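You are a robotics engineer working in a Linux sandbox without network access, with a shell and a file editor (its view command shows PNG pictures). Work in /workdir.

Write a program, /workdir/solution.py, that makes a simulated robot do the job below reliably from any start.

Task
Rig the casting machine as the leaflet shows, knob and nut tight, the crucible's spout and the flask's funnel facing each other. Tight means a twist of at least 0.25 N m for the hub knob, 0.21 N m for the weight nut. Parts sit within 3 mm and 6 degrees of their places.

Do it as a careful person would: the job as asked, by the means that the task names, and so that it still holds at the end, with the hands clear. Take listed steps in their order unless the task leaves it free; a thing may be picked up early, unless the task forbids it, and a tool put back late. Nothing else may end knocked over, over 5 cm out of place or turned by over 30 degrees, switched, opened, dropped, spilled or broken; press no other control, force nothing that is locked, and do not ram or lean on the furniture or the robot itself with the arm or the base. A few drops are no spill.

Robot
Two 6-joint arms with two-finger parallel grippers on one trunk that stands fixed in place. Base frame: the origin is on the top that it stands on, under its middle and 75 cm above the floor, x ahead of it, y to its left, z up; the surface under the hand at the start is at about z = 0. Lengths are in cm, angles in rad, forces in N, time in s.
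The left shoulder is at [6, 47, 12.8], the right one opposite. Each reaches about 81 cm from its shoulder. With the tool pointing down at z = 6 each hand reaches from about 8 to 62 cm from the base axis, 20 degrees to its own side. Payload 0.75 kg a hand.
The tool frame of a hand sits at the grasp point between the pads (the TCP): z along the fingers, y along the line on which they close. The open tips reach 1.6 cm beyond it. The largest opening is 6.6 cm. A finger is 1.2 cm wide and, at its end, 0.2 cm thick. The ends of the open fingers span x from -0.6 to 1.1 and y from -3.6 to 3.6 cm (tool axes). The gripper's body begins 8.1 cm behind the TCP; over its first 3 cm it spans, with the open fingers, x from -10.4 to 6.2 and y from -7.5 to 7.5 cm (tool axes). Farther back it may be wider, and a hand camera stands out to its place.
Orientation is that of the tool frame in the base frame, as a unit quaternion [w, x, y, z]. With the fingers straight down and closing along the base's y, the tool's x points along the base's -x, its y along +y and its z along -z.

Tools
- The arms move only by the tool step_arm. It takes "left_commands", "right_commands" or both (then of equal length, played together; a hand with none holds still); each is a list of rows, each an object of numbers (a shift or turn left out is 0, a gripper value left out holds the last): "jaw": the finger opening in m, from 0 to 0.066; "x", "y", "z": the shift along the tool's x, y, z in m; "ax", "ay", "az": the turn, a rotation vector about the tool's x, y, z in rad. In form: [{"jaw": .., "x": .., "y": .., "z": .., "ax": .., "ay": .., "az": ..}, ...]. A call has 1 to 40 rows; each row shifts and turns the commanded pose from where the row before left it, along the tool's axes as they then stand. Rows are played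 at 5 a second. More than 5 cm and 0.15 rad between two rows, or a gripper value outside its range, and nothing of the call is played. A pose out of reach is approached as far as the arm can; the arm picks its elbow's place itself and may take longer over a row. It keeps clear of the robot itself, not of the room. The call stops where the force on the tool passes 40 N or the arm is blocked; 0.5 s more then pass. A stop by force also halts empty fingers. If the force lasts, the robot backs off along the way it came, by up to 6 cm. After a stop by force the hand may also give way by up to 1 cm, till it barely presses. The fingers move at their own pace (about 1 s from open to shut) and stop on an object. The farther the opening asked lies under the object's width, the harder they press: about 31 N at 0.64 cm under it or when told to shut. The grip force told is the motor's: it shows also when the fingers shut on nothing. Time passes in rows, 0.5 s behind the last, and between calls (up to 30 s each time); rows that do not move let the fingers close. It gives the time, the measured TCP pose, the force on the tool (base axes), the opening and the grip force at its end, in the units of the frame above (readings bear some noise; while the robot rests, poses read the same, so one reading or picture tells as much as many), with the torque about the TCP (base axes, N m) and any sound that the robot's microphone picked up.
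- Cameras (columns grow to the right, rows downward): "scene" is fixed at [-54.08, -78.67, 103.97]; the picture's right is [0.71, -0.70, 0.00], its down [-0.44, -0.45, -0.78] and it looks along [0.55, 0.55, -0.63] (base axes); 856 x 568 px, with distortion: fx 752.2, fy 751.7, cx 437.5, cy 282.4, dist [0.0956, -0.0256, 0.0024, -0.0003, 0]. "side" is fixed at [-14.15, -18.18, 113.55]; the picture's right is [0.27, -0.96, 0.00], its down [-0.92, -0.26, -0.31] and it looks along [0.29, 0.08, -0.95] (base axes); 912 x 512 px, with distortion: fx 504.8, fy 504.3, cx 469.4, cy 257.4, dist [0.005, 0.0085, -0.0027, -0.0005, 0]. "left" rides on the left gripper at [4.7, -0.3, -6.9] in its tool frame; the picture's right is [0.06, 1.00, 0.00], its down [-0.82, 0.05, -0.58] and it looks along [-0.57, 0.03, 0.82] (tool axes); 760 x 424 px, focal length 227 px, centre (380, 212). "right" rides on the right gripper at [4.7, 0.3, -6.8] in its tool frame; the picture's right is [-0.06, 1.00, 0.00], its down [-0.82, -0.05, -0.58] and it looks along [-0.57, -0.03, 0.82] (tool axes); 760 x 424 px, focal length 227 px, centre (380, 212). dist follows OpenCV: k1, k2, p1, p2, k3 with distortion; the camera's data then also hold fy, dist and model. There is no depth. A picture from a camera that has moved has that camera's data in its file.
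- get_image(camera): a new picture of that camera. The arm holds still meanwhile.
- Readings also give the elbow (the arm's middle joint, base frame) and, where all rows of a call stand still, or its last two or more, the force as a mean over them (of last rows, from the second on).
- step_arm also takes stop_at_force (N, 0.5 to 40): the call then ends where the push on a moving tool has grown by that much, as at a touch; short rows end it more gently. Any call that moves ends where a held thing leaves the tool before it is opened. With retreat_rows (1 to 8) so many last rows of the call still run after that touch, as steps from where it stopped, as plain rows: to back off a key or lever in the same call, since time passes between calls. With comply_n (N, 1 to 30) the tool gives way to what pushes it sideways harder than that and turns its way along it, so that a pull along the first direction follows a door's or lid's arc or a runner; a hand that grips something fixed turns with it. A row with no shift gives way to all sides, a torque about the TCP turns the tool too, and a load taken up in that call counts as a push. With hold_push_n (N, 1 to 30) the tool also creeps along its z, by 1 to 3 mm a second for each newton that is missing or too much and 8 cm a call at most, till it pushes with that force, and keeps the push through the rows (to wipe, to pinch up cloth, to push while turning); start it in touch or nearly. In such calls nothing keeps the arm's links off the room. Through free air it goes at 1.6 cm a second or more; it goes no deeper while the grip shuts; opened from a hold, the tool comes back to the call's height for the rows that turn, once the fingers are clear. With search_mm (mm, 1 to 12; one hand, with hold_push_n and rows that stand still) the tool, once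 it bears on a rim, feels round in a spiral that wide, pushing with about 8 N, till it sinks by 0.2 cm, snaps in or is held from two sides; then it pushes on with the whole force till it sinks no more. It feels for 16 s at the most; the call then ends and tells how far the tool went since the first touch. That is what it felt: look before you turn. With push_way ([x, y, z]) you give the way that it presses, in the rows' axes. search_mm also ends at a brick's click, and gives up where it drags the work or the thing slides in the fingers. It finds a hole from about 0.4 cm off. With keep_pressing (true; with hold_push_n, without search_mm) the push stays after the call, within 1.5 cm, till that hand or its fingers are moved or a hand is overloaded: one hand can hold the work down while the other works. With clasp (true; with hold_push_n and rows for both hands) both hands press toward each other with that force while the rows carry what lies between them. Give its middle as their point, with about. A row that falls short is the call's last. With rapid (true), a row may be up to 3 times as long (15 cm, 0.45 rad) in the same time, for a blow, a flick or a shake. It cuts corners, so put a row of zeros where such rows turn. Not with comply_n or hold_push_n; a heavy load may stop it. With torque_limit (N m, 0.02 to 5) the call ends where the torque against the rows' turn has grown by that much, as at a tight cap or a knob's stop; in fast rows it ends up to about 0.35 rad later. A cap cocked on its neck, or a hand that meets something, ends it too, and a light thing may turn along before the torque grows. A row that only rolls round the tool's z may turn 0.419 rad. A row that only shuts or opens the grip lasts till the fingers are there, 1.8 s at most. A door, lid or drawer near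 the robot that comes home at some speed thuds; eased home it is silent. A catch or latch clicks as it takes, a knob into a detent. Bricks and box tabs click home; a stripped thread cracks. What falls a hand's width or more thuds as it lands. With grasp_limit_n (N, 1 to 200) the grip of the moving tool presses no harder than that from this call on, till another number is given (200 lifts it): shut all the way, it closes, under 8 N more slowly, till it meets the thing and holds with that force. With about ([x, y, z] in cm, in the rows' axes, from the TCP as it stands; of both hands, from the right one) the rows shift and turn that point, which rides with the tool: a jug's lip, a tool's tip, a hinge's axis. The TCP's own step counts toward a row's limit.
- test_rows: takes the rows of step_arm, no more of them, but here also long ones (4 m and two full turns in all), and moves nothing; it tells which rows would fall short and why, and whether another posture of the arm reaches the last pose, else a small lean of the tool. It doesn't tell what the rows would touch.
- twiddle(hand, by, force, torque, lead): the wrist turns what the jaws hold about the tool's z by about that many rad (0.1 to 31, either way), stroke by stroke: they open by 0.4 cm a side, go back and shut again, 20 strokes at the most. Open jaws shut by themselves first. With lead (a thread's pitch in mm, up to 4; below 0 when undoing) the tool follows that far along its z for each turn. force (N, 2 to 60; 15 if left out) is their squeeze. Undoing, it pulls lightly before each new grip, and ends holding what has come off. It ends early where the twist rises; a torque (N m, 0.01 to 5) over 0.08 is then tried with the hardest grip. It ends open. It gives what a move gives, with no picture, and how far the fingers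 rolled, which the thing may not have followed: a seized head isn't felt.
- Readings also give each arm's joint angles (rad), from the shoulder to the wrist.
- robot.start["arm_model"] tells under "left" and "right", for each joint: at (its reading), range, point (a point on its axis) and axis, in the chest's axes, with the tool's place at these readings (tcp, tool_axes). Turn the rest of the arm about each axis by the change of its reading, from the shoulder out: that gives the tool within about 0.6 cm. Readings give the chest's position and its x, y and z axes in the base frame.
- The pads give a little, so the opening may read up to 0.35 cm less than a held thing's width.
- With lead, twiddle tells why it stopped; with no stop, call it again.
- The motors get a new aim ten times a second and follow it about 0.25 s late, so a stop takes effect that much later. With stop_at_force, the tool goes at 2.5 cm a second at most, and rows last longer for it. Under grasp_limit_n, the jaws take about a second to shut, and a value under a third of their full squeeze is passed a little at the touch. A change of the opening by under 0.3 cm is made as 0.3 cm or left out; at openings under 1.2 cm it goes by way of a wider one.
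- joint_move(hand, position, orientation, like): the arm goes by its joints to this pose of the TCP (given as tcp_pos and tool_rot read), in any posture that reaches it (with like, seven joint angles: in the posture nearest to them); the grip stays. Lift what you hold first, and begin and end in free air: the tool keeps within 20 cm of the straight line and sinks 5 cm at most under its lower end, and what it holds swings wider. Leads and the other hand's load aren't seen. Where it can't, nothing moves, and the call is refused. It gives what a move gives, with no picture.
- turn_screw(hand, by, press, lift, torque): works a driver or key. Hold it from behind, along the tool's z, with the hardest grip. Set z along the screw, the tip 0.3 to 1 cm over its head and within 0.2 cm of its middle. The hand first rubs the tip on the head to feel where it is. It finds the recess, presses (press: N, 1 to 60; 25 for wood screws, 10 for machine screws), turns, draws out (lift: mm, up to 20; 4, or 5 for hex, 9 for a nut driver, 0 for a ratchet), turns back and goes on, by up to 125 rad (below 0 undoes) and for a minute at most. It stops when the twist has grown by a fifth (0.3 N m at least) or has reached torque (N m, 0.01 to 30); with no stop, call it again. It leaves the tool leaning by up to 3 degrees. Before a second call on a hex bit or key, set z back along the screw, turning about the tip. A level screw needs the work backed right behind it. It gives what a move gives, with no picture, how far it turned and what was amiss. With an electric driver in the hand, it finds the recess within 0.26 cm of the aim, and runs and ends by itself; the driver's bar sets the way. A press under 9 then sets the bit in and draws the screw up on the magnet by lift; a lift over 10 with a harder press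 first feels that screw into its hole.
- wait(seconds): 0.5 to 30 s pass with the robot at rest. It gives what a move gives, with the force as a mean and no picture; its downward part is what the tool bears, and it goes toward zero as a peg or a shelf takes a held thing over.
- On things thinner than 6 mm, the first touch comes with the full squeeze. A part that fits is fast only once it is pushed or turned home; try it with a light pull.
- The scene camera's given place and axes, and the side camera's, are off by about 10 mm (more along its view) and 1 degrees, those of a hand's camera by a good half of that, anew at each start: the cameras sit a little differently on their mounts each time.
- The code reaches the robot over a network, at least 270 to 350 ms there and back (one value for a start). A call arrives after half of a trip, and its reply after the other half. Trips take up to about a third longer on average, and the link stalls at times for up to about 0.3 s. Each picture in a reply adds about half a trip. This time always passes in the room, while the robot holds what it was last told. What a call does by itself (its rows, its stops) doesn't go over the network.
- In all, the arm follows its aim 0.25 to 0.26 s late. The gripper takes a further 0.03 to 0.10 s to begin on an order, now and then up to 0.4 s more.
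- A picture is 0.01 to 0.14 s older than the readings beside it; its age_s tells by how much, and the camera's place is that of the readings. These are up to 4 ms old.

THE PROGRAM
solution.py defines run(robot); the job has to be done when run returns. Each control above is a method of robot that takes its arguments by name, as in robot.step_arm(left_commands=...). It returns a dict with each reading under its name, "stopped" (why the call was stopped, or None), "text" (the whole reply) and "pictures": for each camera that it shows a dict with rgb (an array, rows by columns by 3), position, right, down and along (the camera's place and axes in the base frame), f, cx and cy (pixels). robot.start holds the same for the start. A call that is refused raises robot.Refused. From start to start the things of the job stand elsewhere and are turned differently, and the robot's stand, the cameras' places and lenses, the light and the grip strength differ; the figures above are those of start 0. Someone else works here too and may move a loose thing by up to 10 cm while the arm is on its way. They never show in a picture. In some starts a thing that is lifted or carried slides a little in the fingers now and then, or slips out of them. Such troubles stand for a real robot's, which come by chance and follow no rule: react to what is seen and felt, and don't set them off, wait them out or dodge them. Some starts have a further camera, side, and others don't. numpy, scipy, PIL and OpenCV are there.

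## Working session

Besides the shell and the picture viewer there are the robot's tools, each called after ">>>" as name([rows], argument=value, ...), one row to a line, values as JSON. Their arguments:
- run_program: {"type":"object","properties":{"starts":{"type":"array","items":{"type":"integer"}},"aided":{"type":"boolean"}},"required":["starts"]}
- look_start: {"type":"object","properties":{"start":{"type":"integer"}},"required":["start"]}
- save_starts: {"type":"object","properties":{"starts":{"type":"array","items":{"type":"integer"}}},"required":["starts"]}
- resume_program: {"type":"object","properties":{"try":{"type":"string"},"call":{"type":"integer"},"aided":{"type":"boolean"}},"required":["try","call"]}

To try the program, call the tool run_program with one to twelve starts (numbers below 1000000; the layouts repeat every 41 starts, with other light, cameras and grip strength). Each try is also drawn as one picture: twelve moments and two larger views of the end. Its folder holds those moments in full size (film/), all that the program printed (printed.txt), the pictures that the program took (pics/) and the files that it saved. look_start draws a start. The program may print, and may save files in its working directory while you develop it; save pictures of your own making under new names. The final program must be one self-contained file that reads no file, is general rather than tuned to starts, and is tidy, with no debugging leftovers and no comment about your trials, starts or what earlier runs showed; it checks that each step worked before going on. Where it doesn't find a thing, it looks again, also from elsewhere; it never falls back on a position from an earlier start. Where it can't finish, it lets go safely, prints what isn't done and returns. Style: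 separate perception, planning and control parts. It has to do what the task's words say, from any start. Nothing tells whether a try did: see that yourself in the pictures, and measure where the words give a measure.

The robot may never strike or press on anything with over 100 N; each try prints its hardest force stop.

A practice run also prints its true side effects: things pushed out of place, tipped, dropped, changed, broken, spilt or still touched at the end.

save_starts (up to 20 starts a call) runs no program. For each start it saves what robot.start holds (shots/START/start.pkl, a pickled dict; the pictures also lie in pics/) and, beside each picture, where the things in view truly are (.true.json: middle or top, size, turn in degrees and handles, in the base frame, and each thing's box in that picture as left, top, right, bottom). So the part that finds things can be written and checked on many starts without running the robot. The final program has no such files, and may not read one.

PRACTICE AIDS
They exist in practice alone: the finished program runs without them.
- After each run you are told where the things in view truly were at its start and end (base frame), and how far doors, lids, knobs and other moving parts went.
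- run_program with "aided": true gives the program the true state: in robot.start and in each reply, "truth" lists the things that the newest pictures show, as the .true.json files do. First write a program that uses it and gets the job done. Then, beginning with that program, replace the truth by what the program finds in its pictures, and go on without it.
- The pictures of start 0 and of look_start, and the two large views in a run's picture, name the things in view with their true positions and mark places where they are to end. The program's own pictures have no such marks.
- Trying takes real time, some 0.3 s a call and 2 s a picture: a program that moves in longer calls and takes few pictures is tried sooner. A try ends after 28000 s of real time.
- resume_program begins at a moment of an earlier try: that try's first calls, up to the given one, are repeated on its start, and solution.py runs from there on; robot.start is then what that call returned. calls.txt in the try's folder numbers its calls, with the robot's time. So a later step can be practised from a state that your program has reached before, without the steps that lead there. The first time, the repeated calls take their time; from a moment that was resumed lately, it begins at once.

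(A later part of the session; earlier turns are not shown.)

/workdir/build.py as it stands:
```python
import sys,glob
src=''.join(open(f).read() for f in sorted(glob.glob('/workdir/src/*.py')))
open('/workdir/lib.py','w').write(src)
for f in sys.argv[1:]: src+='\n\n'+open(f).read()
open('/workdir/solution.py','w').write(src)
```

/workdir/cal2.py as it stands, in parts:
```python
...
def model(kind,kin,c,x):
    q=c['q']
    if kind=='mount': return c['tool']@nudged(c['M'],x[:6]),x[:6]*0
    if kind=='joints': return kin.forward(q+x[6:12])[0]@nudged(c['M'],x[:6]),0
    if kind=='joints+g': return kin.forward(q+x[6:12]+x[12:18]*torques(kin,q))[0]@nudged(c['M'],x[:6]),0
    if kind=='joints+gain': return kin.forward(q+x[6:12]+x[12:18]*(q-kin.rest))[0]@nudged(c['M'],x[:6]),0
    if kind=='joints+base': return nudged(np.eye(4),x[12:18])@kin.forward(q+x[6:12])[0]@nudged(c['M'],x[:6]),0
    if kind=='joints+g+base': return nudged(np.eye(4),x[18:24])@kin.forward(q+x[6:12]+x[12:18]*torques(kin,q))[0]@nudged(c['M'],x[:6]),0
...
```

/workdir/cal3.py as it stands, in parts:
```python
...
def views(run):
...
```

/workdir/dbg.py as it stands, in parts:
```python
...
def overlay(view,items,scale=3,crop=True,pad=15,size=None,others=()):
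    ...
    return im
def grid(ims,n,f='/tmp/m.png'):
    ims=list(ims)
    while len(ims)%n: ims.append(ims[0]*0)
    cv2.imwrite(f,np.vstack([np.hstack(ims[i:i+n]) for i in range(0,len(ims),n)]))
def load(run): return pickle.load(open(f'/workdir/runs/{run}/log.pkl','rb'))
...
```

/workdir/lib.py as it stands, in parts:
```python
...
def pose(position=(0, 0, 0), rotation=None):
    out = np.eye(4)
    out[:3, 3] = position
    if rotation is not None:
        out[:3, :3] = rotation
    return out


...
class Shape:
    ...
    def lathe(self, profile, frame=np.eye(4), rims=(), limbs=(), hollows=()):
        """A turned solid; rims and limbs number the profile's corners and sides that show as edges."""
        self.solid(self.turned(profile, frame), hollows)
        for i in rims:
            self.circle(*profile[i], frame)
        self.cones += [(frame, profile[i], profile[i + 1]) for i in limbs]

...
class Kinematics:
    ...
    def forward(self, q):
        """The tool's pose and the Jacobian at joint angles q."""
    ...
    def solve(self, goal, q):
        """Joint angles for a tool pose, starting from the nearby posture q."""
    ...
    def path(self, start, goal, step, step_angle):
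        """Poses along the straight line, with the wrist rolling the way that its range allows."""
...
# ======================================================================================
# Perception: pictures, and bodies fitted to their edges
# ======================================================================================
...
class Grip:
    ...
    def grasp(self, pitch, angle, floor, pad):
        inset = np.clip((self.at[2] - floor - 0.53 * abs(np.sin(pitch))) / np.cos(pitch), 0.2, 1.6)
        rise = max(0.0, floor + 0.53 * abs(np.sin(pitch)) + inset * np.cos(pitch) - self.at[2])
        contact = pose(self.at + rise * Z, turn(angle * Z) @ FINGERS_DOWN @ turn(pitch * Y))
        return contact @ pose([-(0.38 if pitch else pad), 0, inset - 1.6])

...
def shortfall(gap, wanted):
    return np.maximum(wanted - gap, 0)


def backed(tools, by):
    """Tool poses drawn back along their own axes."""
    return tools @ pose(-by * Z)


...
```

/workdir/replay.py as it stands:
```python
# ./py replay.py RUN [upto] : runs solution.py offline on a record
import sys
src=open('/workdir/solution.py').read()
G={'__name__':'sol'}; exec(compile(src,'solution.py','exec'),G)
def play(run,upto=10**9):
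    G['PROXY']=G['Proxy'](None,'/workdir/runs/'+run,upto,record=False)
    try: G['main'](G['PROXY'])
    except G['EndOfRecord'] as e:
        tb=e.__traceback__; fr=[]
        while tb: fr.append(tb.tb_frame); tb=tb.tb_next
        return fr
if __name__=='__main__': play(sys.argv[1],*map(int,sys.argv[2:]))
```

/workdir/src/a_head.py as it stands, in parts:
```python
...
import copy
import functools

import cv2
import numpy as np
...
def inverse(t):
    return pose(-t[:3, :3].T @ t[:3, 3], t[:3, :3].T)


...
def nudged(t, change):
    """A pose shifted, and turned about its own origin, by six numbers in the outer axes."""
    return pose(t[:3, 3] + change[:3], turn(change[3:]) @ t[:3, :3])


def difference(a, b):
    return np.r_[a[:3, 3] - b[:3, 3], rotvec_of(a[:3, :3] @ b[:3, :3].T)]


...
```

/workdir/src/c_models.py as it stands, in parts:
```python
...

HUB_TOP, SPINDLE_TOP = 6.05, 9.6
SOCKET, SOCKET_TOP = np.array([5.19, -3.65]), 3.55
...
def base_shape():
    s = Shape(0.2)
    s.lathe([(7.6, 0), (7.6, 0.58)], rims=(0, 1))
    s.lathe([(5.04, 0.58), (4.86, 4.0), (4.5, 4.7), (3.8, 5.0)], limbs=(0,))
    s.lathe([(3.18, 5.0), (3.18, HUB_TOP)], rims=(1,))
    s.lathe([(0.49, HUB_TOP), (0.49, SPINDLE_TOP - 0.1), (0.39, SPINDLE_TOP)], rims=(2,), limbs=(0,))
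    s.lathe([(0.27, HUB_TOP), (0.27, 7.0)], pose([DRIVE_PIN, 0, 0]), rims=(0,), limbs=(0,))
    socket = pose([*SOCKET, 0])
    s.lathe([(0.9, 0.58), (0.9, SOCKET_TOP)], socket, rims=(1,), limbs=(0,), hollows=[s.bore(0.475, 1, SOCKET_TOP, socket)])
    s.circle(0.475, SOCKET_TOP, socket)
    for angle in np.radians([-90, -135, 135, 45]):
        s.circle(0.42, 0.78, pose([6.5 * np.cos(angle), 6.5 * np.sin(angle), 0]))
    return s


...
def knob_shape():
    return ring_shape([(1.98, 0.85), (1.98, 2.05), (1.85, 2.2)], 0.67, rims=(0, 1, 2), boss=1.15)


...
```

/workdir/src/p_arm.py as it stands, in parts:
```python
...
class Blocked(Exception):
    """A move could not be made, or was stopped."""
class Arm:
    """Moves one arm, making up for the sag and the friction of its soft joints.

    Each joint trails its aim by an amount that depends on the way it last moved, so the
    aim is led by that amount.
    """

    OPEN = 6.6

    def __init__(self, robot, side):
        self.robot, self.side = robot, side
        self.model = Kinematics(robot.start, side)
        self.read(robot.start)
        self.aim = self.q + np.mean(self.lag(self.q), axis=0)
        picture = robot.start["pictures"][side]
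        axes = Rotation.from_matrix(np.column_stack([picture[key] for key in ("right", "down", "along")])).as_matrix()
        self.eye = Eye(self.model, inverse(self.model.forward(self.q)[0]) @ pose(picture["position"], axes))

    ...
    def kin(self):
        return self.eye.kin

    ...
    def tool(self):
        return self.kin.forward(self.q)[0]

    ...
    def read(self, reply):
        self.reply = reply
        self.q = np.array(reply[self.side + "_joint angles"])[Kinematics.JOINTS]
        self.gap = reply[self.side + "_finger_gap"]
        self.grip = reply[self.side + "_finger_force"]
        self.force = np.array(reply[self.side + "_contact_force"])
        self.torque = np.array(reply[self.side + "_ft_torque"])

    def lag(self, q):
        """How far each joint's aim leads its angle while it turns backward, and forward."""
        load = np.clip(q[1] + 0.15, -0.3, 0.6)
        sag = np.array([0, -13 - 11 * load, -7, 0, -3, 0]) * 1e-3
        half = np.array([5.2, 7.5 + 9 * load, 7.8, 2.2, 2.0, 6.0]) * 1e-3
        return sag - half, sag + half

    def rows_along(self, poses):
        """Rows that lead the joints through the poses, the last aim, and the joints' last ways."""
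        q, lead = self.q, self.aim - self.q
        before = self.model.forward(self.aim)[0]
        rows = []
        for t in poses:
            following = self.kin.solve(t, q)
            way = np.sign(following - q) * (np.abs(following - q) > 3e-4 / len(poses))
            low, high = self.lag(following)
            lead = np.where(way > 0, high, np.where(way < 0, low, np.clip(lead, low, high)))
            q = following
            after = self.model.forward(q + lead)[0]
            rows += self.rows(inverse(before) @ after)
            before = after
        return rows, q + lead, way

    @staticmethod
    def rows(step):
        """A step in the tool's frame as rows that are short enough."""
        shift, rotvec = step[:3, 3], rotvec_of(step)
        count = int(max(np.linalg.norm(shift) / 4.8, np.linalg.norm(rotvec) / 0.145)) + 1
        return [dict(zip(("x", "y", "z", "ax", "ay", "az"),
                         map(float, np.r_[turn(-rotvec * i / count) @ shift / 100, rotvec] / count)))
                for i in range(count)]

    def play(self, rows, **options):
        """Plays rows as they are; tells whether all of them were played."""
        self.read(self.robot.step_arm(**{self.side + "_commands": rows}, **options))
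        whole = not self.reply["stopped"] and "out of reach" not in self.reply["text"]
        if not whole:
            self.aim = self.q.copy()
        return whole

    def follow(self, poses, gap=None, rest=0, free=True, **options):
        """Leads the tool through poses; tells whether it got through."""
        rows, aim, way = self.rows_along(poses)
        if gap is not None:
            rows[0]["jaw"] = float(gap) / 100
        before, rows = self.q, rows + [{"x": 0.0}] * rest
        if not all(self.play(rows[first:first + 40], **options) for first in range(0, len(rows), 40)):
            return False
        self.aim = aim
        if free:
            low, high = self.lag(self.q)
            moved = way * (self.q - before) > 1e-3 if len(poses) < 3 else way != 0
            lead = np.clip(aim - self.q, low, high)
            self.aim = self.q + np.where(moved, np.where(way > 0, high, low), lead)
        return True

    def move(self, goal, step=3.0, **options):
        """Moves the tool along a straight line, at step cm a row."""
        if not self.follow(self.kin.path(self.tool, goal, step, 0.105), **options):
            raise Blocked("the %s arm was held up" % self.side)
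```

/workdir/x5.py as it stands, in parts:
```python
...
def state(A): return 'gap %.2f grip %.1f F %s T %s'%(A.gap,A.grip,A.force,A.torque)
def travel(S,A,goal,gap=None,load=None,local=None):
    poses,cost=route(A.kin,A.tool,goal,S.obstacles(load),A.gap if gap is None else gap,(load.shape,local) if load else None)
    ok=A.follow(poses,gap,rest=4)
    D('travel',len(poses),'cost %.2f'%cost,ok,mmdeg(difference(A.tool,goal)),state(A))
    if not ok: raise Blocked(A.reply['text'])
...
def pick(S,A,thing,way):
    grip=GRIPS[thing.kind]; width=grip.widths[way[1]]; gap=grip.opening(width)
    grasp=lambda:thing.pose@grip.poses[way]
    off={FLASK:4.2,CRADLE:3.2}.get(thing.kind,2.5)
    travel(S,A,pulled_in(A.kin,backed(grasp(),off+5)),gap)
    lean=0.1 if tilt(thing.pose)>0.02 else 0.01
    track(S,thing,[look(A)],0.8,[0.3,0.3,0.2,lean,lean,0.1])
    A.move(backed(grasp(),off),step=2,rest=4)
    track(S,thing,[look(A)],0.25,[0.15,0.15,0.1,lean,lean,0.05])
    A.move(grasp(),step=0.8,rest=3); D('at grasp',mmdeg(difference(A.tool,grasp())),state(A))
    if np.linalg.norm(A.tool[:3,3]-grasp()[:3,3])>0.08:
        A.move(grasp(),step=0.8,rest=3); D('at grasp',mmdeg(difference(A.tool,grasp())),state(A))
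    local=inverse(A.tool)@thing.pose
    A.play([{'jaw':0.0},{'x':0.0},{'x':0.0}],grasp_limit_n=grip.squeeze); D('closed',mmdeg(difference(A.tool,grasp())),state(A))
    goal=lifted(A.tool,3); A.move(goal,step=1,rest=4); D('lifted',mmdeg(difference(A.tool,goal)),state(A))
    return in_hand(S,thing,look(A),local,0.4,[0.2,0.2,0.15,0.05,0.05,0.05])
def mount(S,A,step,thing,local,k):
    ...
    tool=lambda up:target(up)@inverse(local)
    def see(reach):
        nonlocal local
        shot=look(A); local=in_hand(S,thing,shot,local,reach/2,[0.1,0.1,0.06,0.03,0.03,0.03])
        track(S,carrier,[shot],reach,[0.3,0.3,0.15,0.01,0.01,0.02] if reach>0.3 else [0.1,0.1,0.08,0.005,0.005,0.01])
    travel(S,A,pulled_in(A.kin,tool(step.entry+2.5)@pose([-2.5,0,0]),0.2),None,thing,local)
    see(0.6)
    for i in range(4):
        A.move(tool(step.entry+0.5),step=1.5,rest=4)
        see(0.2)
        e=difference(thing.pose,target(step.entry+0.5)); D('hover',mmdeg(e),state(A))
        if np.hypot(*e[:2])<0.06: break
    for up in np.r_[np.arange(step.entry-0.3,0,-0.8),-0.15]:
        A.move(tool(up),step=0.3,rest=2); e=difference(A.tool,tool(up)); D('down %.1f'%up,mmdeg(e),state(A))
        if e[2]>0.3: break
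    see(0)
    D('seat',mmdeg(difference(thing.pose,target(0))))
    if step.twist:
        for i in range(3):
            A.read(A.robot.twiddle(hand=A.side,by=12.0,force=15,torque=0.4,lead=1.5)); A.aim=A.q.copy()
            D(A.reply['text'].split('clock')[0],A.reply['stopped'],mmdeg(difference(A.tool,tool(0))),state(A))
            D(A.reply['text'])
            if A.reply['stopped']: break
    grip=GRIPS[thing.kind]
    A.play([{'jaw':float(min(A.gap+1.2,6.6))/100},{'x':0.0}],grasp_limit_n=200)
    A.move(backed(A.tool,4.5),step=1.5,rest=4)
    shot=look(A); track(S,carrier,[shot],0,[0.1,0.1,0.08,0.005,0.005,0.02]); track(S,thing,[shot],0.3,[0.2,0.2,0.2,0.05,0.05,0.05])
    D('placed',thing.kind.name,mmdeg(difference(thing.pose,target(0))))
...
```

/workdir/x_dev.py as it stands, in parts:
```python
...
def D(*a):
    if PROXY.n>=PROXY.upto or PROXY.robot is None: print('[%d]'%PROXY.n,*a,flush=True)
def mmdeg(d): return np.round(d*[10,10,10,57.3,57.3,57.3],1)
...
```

View /workdir/runs/014_start10/film.png

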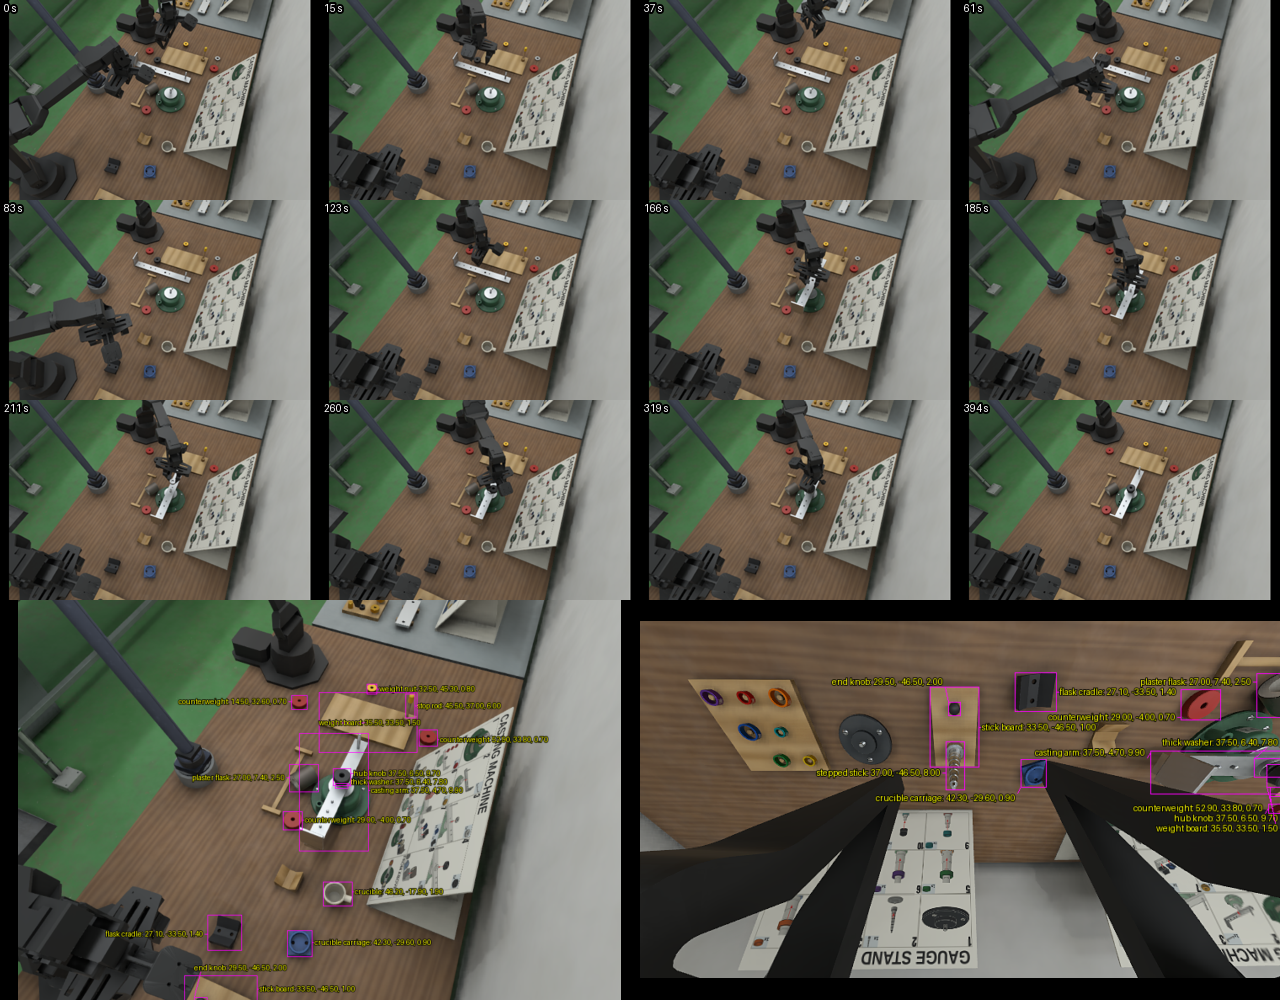

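```bash
cd /workdir; ls runs/014_start10/pics | grep png | tr '\n' ' '; cat > pv.py <<'E'
# ./py pv.py RUN n1 n2 ... : crops of recorded pictures (turned upright)
import sys,pickle,cv2,numpy as np
def recs(run):
    out=[]
    with open('/workdir/runs/%s/record.pkl'%run,'rb') as f:
        while True:
            try: out.append(pickle.load(f))
            except EOFError: return out
if __name__=='__main__':
    R=recs(sys.argv[1]); ims=[]; w=int(sys.argv[2])
    for n in map(int,sys.argv[3:]):
        p=list(R[n][2]['pictures'].values())[0]['rgb'][:,:,::-1]
        h=min(424,int(w*0.8)); y0=int(np.clip(175-h//2,0,424-h))
        im=p[y0:y0+h,380-w//2:380+w//2][::-1,::-1]; im=cv2.resize(im,(500,int(500*h/w)),interpolation=cv2.INTER_CUBIC)
        cv2.putText(im,str(n),(5,20),0,0.6,(255,255,0),2); ims.append(im)
    while len(ims)%3: ims.append(ims[0]*0)
    cv2.imwrite('/tmp/m.png',np.vstack([np.hstack(ims[i:i+3]) for i in range(0,len(ims),3)]))
E
./py pv.py 014_start10 220 50 60 79 87 91 96 106 109 114
```

```text
053_left.png 059_left.png 062_left.png 064_left.png 072_left.png 076_left.png 078_left.png 081_left.png 086_left.png 089_left.png 091_left.png 093_left.png 095_left.png 097_left.png 103_left.png 106_left.png 109_left.png 111_left.png 116_left.png 119_left.png 121_left.png 123_left.png 125_left.png 127_left.png 131_left.png 138_left.png 
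```

View /tmp/m.png

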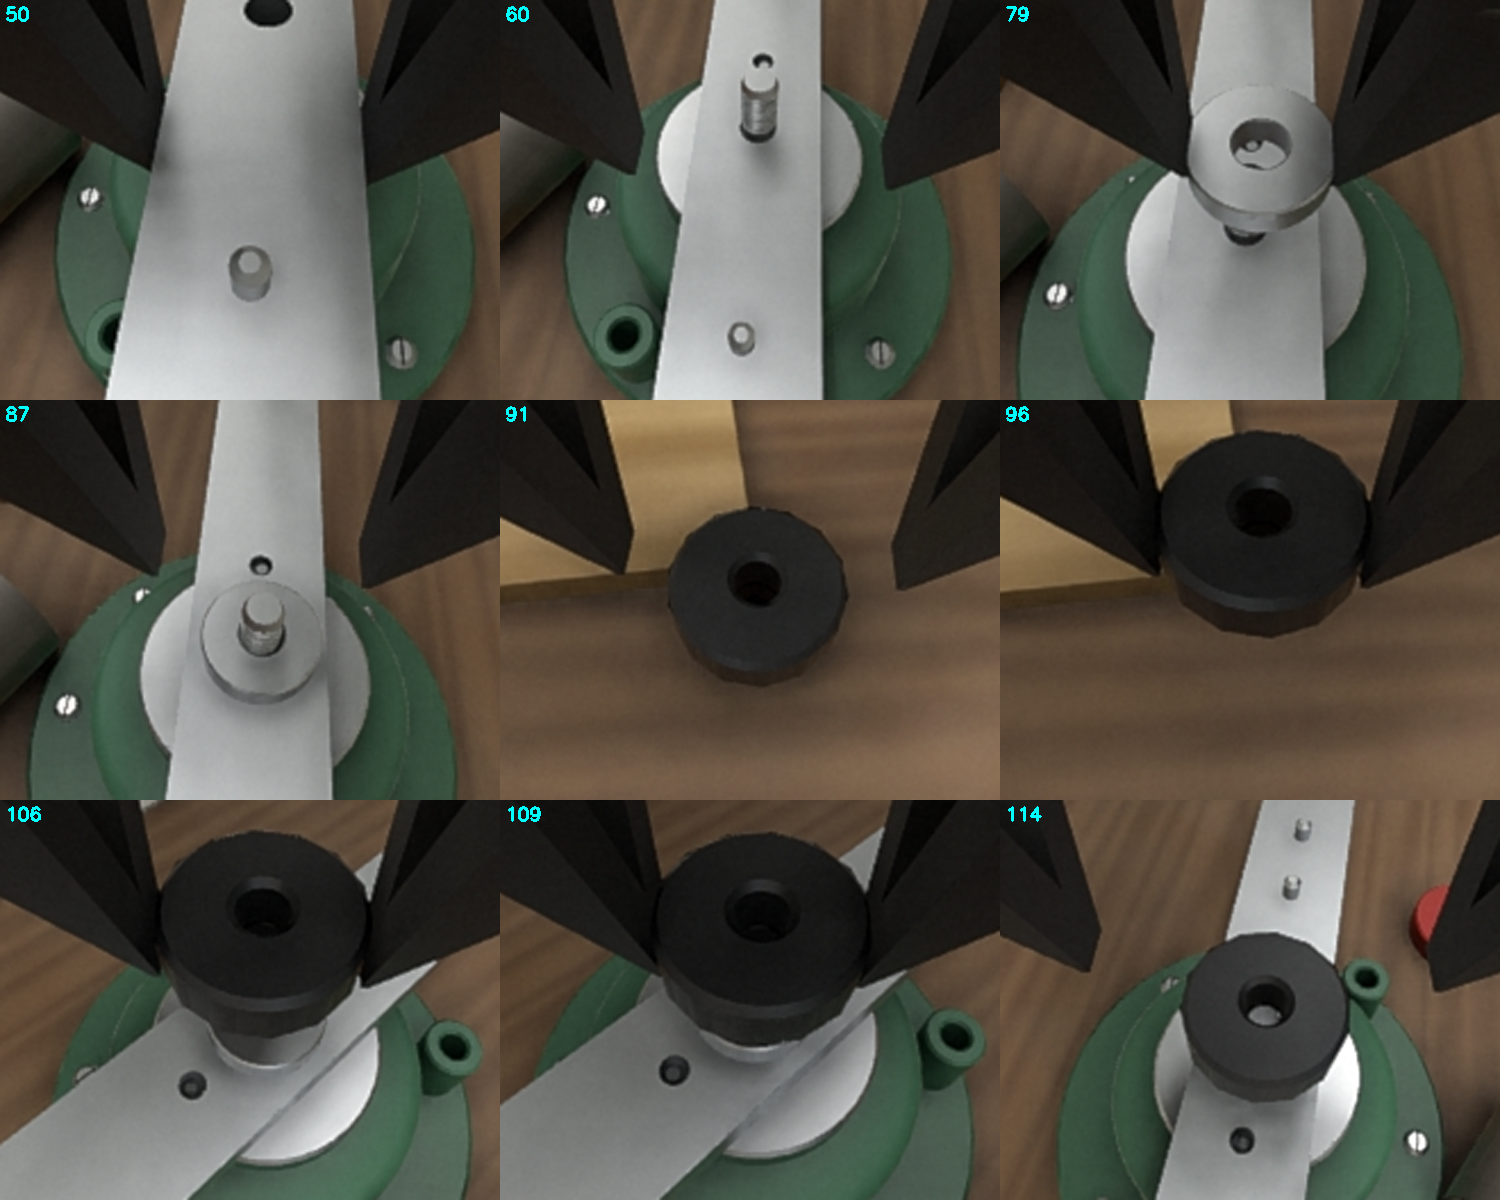

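```bash
cd /workdir; ./py - <<'E'
from pv import *
R=recs('014_start10')
seen={}
for n,r in enumerate(R[1:],1):
    for t in r[2].get('truth',[]) or []:
        if r[0]=='get_image': seen[t['name']]=t
for t in seen.values(): print(t['name'],t['size'],t['centre'],t['foot_top_z'],{k:v for k,v in t.items() if k not in('name','size','centre','foot_top_z','box','yaw','tilt')})
for n in (106,109,114):
    print(n,[(t['centre'],t['yaw'],t['tilt'],t['foot_top_z']) for t in R[n][2]['truth'] if t['name']=='hub knob'])
E
cat old/multifit.py | head -60
```

```text
casting arm [32.0, 5.4, 7.4] [37.5, 4.7, 9.9] [6.2, 13.6] {}
thick washer [3.0, 3.0, 0.8] [37.5, 6.4, 7.8] [7.4, 8.2] {}
counterweight [4.6, 4.6, 1.4] [14.5, 32.6, 0.7] [0.0, 1.4] {}
stop rod [1.4, 1.4, 10.0] [45.5, 37.0, 6.0] [1.0, 11.0] {}
flask cradle [4.8, 5.2, 2.7] [27.1, -33.5, 1.4] [0.0, 2.7] {}
plaster flask [5.5, 5.0, 5.0] [27.0, 7.4, 2.5] [-1.0, 6.0] {}
crucible carriage [4.8, 4.8, 1.8] [42.3, -29.6, 0.9] [0.0, 1.8] {}
crucible [6.3, 4.8, 3.7] [46.2, -17.9, 1.9] [0.0, 3.7] {}
hub knob [4.0, 4.0, 2.2] [37.5, 6.5, 9.7] [8.6, 10.8] {}
weight nut [3.0, 3.0, 1.6] [32.5, 45.3, 0.8] [0.0, 1.6] {}
weight board [13.0, 25.0, 3.0] [35.5, 33.5, 1.5] [0.0, 3.0] {}
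stepped stick [3.4, 3.4, 13.9] [37.0, -46.5, 8.0] [1.0, 14.9] {}
end knob [1.9, 1.9, 1.9] [29.5, -46.5, 2.0] [1.0, 2.9] {}
arm rest [21.2, 5.0, 1.2] [22.9, 6.5, 0.6] [0.0, 1.2] {}
stick board [8.0, 14.0, 2.0] [33.5, -46.5, 1.0] [0.0, 2.0] {}
flask chock [4.4, 5.2, 2.4] [34.5, -18.0, 1.2] [0.0, 2.4] {}
casting machine leaflet [42.0, 19.3, 26.5] [62.0, 4.2, 13.3] [0.0, 26.5] {}
106 [([37.8, 6.5, 11.2], -127.0, 1, [10.1, 12.3])]
109 [([37.5, 6.5, 10.2], -112.0, 0, [9.1, 11.3])]
114 [([37.5, 6.5, 9.7], -151.0, 0, [8.6, 10.8])]cat: old/multifit.py: No such file or directory
```

```bash
cd /workdir; cat > /tmp/a.py <<'E'
import replay,dbg
from dbg import overlay,grid
G=replay.G; got=[]
fe=G['fit_edges']
def spy(views,shape,guess,*a,**k):
    f=fe(views,shape,guess,*a,**k)
    if G['PROXY'].n>40: got.append((G['PROXY'].n,views[-1],shape,f))
    return f
G['fit_edges']=spy; G['D']=lambda *a:None
replay.play('014_start10')
sel=[(n,v,s,f) for n,v,s,f in got if (n in(89,91,96,114) and s is G['KNOB'].shape) or (n in (79,87) and s is G['WASHER'].shape)]
grid([overlay(v,[(s,f.pose)],scale=6,size=(500,450)) for n,v,s,f in sel],3)
print([(n,round(f.support,2),f.pose[:3,3]) for n,v,s,f in sel])
E
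./py /tmp/a.py
```

```text
missing []
[(79, np.float64(0.54), array([37.93,  6.54, 10.22])), (87, np.float64(0.54), array([37.78,  6.54,  7.48])), (89, np.float64(0.59), array([21.88, 27.23,  0.45])), (91, np.float64(0.56), array([21.95, 27.21,  0.33])), (96, np.float64(0.6), array([21.89, 27.04,  3.09])), (114, np.float64(0.69), array([37.69,  6.56,  8.73]))]
```

View /tmp/m.png

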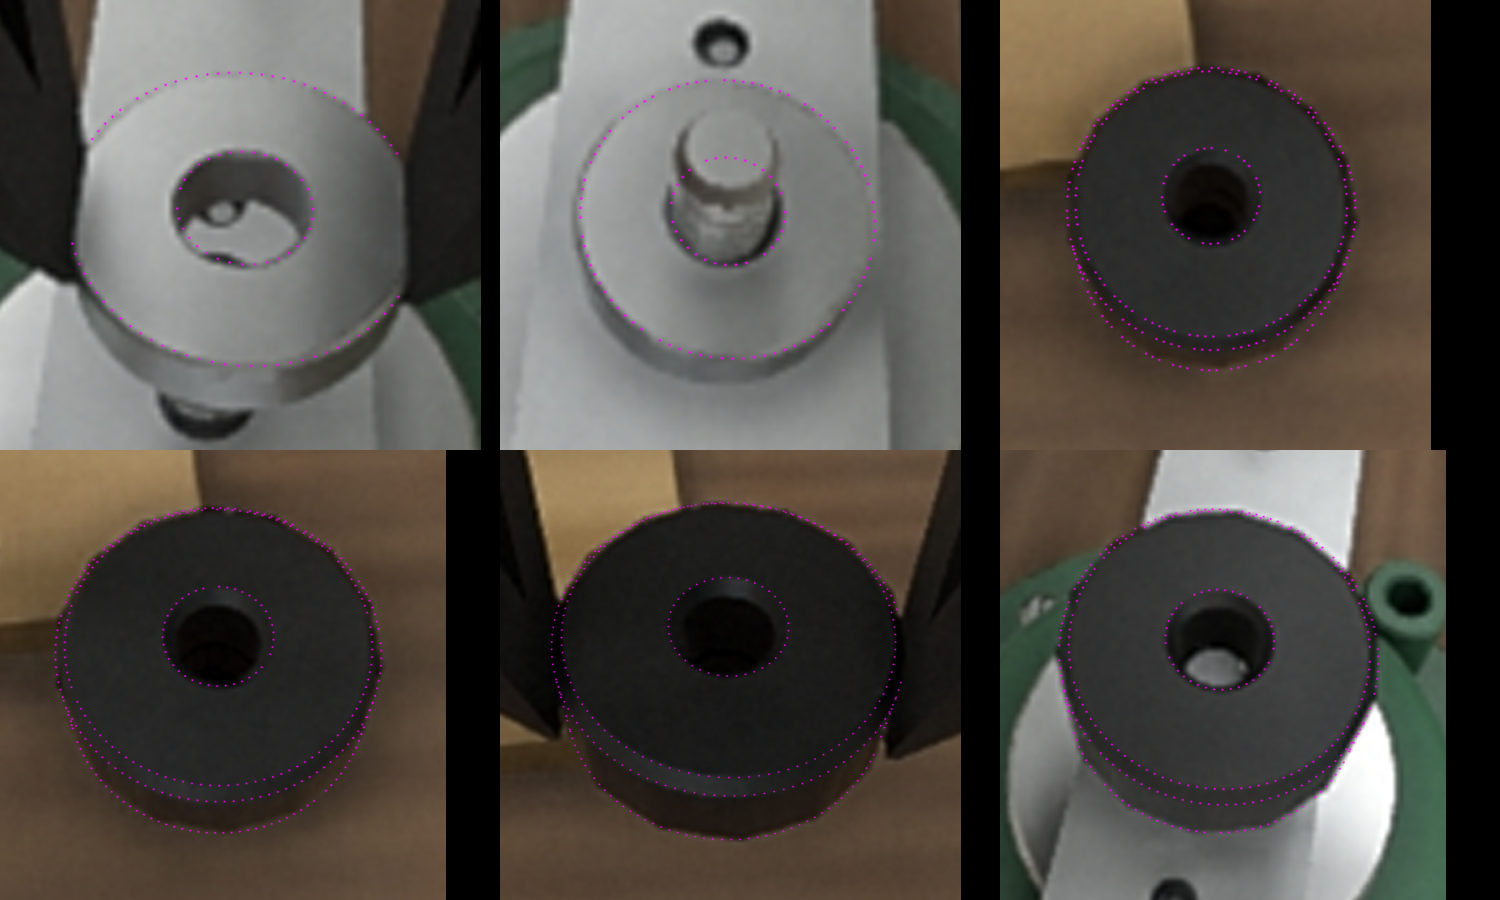

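```bash
cd /workdir
python3 - <<'E'
import re
s=open('/workdir/src/p_arm.py').read()
a=s.index('    def rows_along'); b=s.index('    @staticmethod\n    def rows(')
s=s[:a]+'''    def joints_along(self, poses):
        return list(itertools.accumulate(poses, lambda q, t: self.kin.solve(t, q), initial=self.q))[1:]

    def rows_through(self, postures):
        """Rows that lead the joints through the postures, and the way that each joint last turns in them."""
        ways, mark, rows = self.ways, self.q, []
        before = self.model.forward(self.q + self.lead(self.q, ways))[0]
        for q in postures:
            ways = np.where((abs(q - mark) > self.PLAY) & ((q - mark) * ways <= 0), np.sign(q - mark), ways)
            mark = np.where((q - mark) * ways > 0, q, mark)
            after = self.model.forward(q + self.lead(q, ways))[0]
            rows += self.rows(inverse(before) @ after)
            before = after
        return rows, ways

'''+s[b:]
a=s.index('    def lag'); b=s.index('    def joints_along')
s=s[:a]+'''    @staticmethod
    def lead(q, ways):
        """How far each joint's aim leads its angle while it turns the given way."""
        load = np.clip(q[1] + 0.15, -0.3, 0.6)
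        sag = np.array([0, -13 - 11 * load, -7, 0, -3, 0])
        return 1e-3 * (sag + ways * np.array([4.5, 7 + 8 * load, 7, 2.2, 2.0, 6.0]))

'''+s[b:]
a=s.index('    def play')
s=s[:a]+'''    def play(self, rows, **options):
        """Plays rows as they are; tells whether all of them were played."""
        self.read(self.robot.step_arm(**{self.side + "_commands": rows}, **options))
        whole = not self.reply["stopped"] and "out of reach" not in self.reply["text"]
        if not whole:
            self.ways = np.zeros(6)
        return whole

    def follow(self, postures, gap=None, rest=4, **options):
        """Leads the joints through the postures."""
        rows, self.ways = self.rows_through(postures)
        if gap is not None:
            rows[0]["jaw"] = float(gap) / 100
        rows += [{"x": 0.0}] * rest
        if not all(self.play(rows[first:first + 40], **options) for first in range(0, len(rows), 40)):
            raise Blocked("the %s arm was held up" % self.side)

    def move(self, goal, step=3.0, **options):
        """Moves the tool along a straight line, at step cm a row."""
        self.follow(self.joints_along(self.kin.path(self.tool, goal, step, 0.105)), **options)

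    def approach(self, goal, start, **options):
        """Comes to goal slowly by way of start, so that each joint arrives from the same side every time."""
        first = self.joints_along(self.kin.path(self.tool, start, 1.5, 0.105))
        last = self.kin.solve(goal, first[-1])
        swept = last - first[-1]
        ways = np.where(swept < -self.PLAY / 2, -1, 1)
        extra = ways * shortfall(ways * swept, self.RUN_UP)
        count = int(np.linalg.norm(goal[:3, 3] - start[:3, 3]) / 0.8) + 3
        shares = 1 - np.linspace(1, 0, count + 1) ** 1.5
        line = self.joints_along([nudged(start, s * difference(goal, start)) for s in shares])
        self.follow(first[:-1] + [line[0] - extra] + [q - (1 - s) * extra for q, s in zip(line, shares)], **options)
'''
s=s.replace("    OPEN = 6.6\n","    OPEN, PLAY, RUN_UP = 6.6, 0.001, 0.007\n").replace("        self.aim = self.q + np.mean(self.lag(self.q), axis=0)\n","        self.ways = np.zeros(6)\n")
open('/workdir/src/p_arm.py','w').write(s)
s=open('/workdir/src/a_head.py').read().replace("import functools\n","import functools\nimport itertools\n"); open('/workdir/src/a_head.py','w').write(s)
s=open('/workdir/src/c_models.py').read()
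s=s.replace("HUB_TOP, SPINDLE_TOP = 6.05, 9.6","HUB_TOP, SPINDLE_TOP = 6.2, 9.6").replace("s.lathe([(3.18, 5.0), (3.18, HUB_TOP)], rims=(1,))","s.lathe([(3.18, 5.0), (3.18, HUB_TOP - 0.13), (3.05, HUB_TOP)], rims=(1,))")
s=s.replace("[(1.98, 0.85), (1.98, 2.05), (1.85, 2.2)], 0.67","[(2.0, 0.85), (2.0, 2.05), (1.86, 2.2)], 0.68")
open('/workdir/src/c_models.py','w').write(s)
s=open('/workdir/x5.py').read()
s=s.replace("ok=A.follow(poses,gap,rest=4)","A.follow(A.joints_along(poses),gap); ok=True")
s=s.replace("A.move(backed(grasp(),off),step=2,rest=4)","A.approach(backed(grasp(),off),backed(grasp(),off+1))")
a=s.index("    A.move(grasp(),step=0.8,rest=3); D('at grasp'"); b=s.index("    local=inverse(A.tool)@thing.pose")
s=s[:a]+"    A.approach(grasp(),backed(grasp(),off)); D('at grasp',mmdeg(difference(A.tool,grasp())),state(A))\n"+s[b:]
s=s.replace("A.move(tool(step.entry+0.5),step=1.5,rest=4)","A.approach(tool(step.entry+0.5),tool(step.entry+1.3))")
s=s.replace("if np.hypot(*e[:2])<0.06: break","if np.hypot(*e[:2])<0.05: break\n    if step.twist and STOP: raise Blocked('stop')")
s=s.replace("A.aim=A.q.copy()","A.ways=np.zeros(6)")+"STOP=True\n"
open('/workdir/x5.py','w').write(s)
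E
python3 build.py x_dev.py x5.py; echo "014_start10 37" > resume.txt
```

```text
(no output)
```

>>> resume_program(try="014_start10", call=37, aided=true)

```text
start 10: the program ran to its end; ended at 245 s after 65 calls; force stops 0; side effects: caster knob is still touched; picture: runs/015_start10/film.png
truly, at the start (base frame, cm): casting arm middle [27.2, 20.9, 3.7], turned 180.0 degrees; thick washer middle [52.8, 42.0, 0.4], turned -8.0 degrees; counterweight middle [29.0, -4.0, 0.7], turned -134.0 degrees; counterweight middle [52.9, 33.8, 0.7], turned -142.0 degrees; counterweight middle [14.5, 32.6, 0.7], turned -41.0 degrees; stop rod middle [45.5, 37.0, 6.0], turned -90.0 degrees; flask cradle middle [27.1, -33.5, 1.4], turned -174.0 degrees; plaster flask middle [27.0, 7.4, 2.5], turned 59.0 degrees; crucible carriage middle [42.3, -29.6, 0.9], turned -160.0 degrees; crucible middle [46.2, -17.9, 1.9], turned 3.0 degrees; hub knob middle [21.7, 27.2, 1.2], turned -93.0 degrees; weight nut middle [32.5, 45.3, 0.8], turned 143.0 degrees; flask chock middle [34.5, -18.0, 1.2], turned -90.0 degrees; arm rest middle [22.9, 6.5, 0.6], turned -90.0 degrees; weight board middle [35.5, 33.5, 1.5], turned -90.0 degrees; casting machine leaflet middle [62.0, 4.2, 13.3], turned -89.0 degrees
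truly, at the end (base frame, cm): casting arm middle [37.5, 4.4, 11.4], turned -90.0 degrees; thick washer middle [37.5, 6.4, 9.5], turned 68.0 degrees; counterweight middle [29.0, -4.0, 0.7], turned -134.0 degrees; counterweight middle [52.9, 33.8, 0.7], turned -142.0 degrees; counterweight middle [14.5, 32.6, 0.7], turned -41.0 degrees; stop rod middle [45.5, 37.0, 6.0], turned -90.0 degrees; flask cradle middle [27.1, -33.5, 1.4], turned -174.0 degrees; plaster flask middle [27.0, 7.4, 2.5], turned 59.0 degrees; crucible carriage middle [42.3, -29.6, 0.9], turned -160.0 degrees; crucible middle [46.2, -17.9, 1.9], turned 3.0 degrees; hub knob middle [37.5, 6.5, 11.3], turned 174.0 degrees; weight nut middle [32.5, 45.3, 0.8], turned 143.0 degrees; arm rest middle [22.9, 6.5, 0.6], turned -90.0 degrees; casting machine leaflet middle [62.0, 4.2, 13.3], turned -89.0 degrees; stepped stick middle [37.0, -46.5, 8.0], turned -90.0 degrees; flask chock middle [34.5, -18.0, 1.2], turned -90.0 degrees
knob sup 0.66 n 249 [ 1.1 -0.3  0.8 -0.5 -1.3 -0.1] sd [0.3 0.2 0.4 0.9 0.5 5.7]
[88]   track hub knob sup 0.63 n 324 [-0.3 -0.5 -0.7  0.5  0.4  0. ] sd [0.2 0.1 0.2 0.5 0.3 2.9]
[89] at grasp [ 0.8  0.4 -1.1  0.1  0.2  0.1] gap 5.19 grip 0.1 F [ 0.6 -0.5  1.3] T [0.02 0.01 0.04]
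[90] closed [ 1.   1.5 -1.4  0.2  0.1  0.4] gap 3.89 grip 21.5 F [ 0.9 -0.8  3.5] T [0. 0. 0.]
[91] lifted [ 0.2 -1.3  2.4 -0.3 -0.  -0.3] gap 3.89 grip 21.1 F [ 0.4 -1.4 -0.9] T [0.03 0.   0.03]
[92]   in hand sup 0.61 n 341 [-0.3  0.3  0.7  0.3 -0.1  0. ] sd [0.1 0.1 0.1 0.4 0.2 2.9]
[93] travel 23 cost 0.00 True [-2.   0.9 -4.   0.1 -0.  -0.1] gap 3.89 grip 21.2 F [ 1.4 -3.1  0.4] T [0.01 0.04 0.03]
[94]   in hand sup 0.61 n 342 [ 0.1  0.   0.  -0.1  0.  -0. ] sd [0.1 0.1 0.1 0.2 0.3 1.7]
[94]   track base sup 0.68 n 284 [ 1.3 -0.1 -1.7  0.2 -0.3 -0.1] sd [0.1 0.1 0.1 0.1 0.1 0.1]
[96]   in hand sup 0.63 n 324 [ 0.8  0.1  0.1 -0.5  4.7  0. ] sd [0.1 0.1 0.1 0.2 0.3 1.7]
[96]   track base sup 0.68 n 205 [-0.9 -0.2  0.8 -0.1  0.3  0.2] sd [0.1 0.1 0.2 0.2 0.1 0.1]
[96] hover [ 2.8  0.5 -1.5  5.1 -0.8  0.1] gap 3.89 grip 20.6 F [ 1.7 -1.2  6.4] T [ 0.08  0.   -0.05]
[98]   in hand sup 0.61 n 320 [ 0.3 -0.  -0.1  0.   0.8 -0. ] sd [0.1 0.2 0.1 0.2 0.2 1.7]
[98]   track base sup 0.69 n 230 [ 0.1 -0.4  0.9 -0.1  0.1 -0.1] sd [0.1 0.1 0.1 0.2 0.1 0.1]
[98] hover [-2.1 -1.1 -1.3  1.   0.2 -0.2] gap 3.89 grip 21.0 F [ 1.  -0.7  4.2] T [0.12 0.   0.02]
[100]   in hand sup 0.63 n 321 [ 0.1  0.1 -0.1 -0.2  0.2  0. ] sd [0.1 0.2 0.1 0.2 0.2 1.7]
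[100]   track base sup 0.70 n 233 [-1.3  0.3 -0.7 -0.   0.1 -0. ] sd [0.1 0.1 0.1 0.2 0.1 0.1]
[100] hover [ 0.4  1.2 -0.8  0.5 -0.3 -0.1] gap 3.89 grip 20.9 F [-0.5  0.3  0.2] T [-0.02  0.01  0.03]
[102]   in hand sup 0.62 n 321 [-0.  -0.   0.   0.  -0.1 -0. ] sd [0.1 0.2 0.1 0.2 0.2 1.7]
[102]   track base sup 0.70 n 240 [ 1.3 -0.   0.8 -0.  -0.1  0.1] sd [0.1 0.1 0.1 0.2 0.1 0.1]
[102] hover [-0.3 -0.5  0.8 -0.2 -0.1 -0.1] gap 3.89 grip 21.4 F [ 1.2 -0.3  1.4] T [0.05 0.02 0.02]
Traceback (most recent call last):
  File "solution.py", line 1503, in run
    try: main(PROXY)
         ~~~~^^^^^^^
  File "solution.py", line 1614, in main
    local=pick(S,A,th,i[1:]); mount(S,A,st,th,local,k); done.append(th)
                              ~~~~~^^^^^^^^^^^^^^^^^^^
  File "solution.py", line 1582, in mount
    if step.twist and STOP: raise Blocked('stop')
                            ^^^^^^^^^^^^^^^^^^^^^
<run_path>.Blocked: stop
calls 102 cpu 19 MB 255
```

```bash
cd /workdir; grep -E 'hover|down|seat|placed|grasp|Err|Block' runs/015_start10/printed.txt | cut -c1-130; tail -2 runs/015_start10/calls.txt
```

```text
[42] at grasp [-0.2  0.7  0.5 -0.   0.1 -0.1] gap 4.80 grip 0.1 F [-0.1 -0.2  1.2] T [ 0.01  0.   -0.04]
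[49] hover [ 4.1  3.6 -2.9  7.4  0.3 -0.1] gap 3.58 grip 21.1 F [-0.6  0.5  0.6] T [ 0.12 -0.04 -0.04]
[51] hover [-0.8  0.6 -1.   8.2  0.8 -0.2] gap 3.58 grip 21.3 F [-0.2 -0.4 -3.6] T [0.07 0.03 0.02]
[53] hover [-0.8  1.5  0.6  1.6 -0.5  0.2] gap 3.58 grip 21.1 F [ 0.1 -0.5 -3. ] T [0.03 0.04 0.02]
[55] hover [ 0.3  0.6 -3.1  0.1 -0.1 -0.2] gap 3.58 grip 21.3 F [ 1.  -1.8 -3.8] T [0.1  0.02 0.02]
[56] down 3.1 [-0.1 -0.1  3.8 -0.1 -0.  -0. ] gap 3.58 grip 21.4 F [-0.4  0.9 -4.1] T [ 0.03 -0.05  0.01]
[57] seat [-0.3 -0.6 34.7 -0.  -0.1  0. ]
[60] placed casting arm [-0.9 -0.9 32.   0.3 -5.1 -1.2]
[65] at grasp [-0.3  0.2  1.2 -0.  -0.   0.1] gap 4.19 grip 0.0 F [0.6 1.9 0.7] T [ 0.03  0.01 -0.05]
[72] hover [ 0.8  0.9  0.4 -0.4  0.4  0.2] gap 2.68 grip 21.2 F [-0.6  0.7 -0.3] T [ 0.01 -0.04 -0.03]
[74] hover [ 1.1 -0.2 -0.3 -0.3 -0.1  0. ] gap 2.68 grip 21.1 F [ 0.  -0.7  0. ] T [ 0.04 -0.02 -0.06]
[76] hover [-0.6  0.1 -0.5  0.3 -0.3 -0. ] gap 2.68 grip 20.9 F [ 1.1 -0.3  1.1] T [ 0.04 -0.03 -0.05]
[78] hover [ 0.7 -0.3 -1.2  0.  -0.   0.1] gap 2.68 grip 21.3 F [ 0.3 -0.9  1.8] T [ 0.03  0.01 -0.02]
[79] down 1.9 [-0.1 -0.1 -1.6  0.  -0.   0.1] gap 2.68 grip 21.1 F [ 1.9 -1.5  4.7] T [ 0.05 -0.04 -0.02]
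[80] down 1.1 [ 0.3 -0.6  5.5 -0.3 -0.3 -0. ] gap 2.68 grip 21.0 F [-0.3 -0.6  9.1] T [0.07 0.01 0.  ]
[81] seat [ 0.2 -0.4 17.1  3.7 -1.  -0.2]
[84] placed washer [ 0.8 -0.1 15.   3.7 -0.9  0.3]
[89] at grasp [ 0.8  0.4 -1.1  0.1  0.2  0.1] gap 5.19 grip 0.1 F [ 0.6 -0.5  1.3] T [0.02 0.01 0.04]
[96] hover [ 2.8  0.5 -1.5  5.1 -0.8  0.1] gap 3.89 grip 20.6 F [ 1.7 -1.2  6.4] T [ 0.08  0.   -0.05]
[98] hover [-2.1 -1.1 -1.3  1.   0.2 -0.2] gap 3.89 grip 21.0 F [ 1.  -0.7  4.2] T [0.12 0.   0.02]
[100] hover [ 0.4  1.2 -0.8  0.5 -0.3 -0.1] gap 3.89 grip 20.9 F [-0.5  0.3  0.2] T [-0.02  0.01  0.03]
[102] hover [-0.3 -0.5  0.8 -0.2 -0.1 -0.1] gap 3.89 grip 21.4 F [ 1.2 -0.3  1.4] T [0.05 0.02 0.02]
    if step.twist and STOP: raise Blocked('stop')
<run_path>.Blocked: stop
101 243.9 s step_arm
102 244.3 s get_image
```

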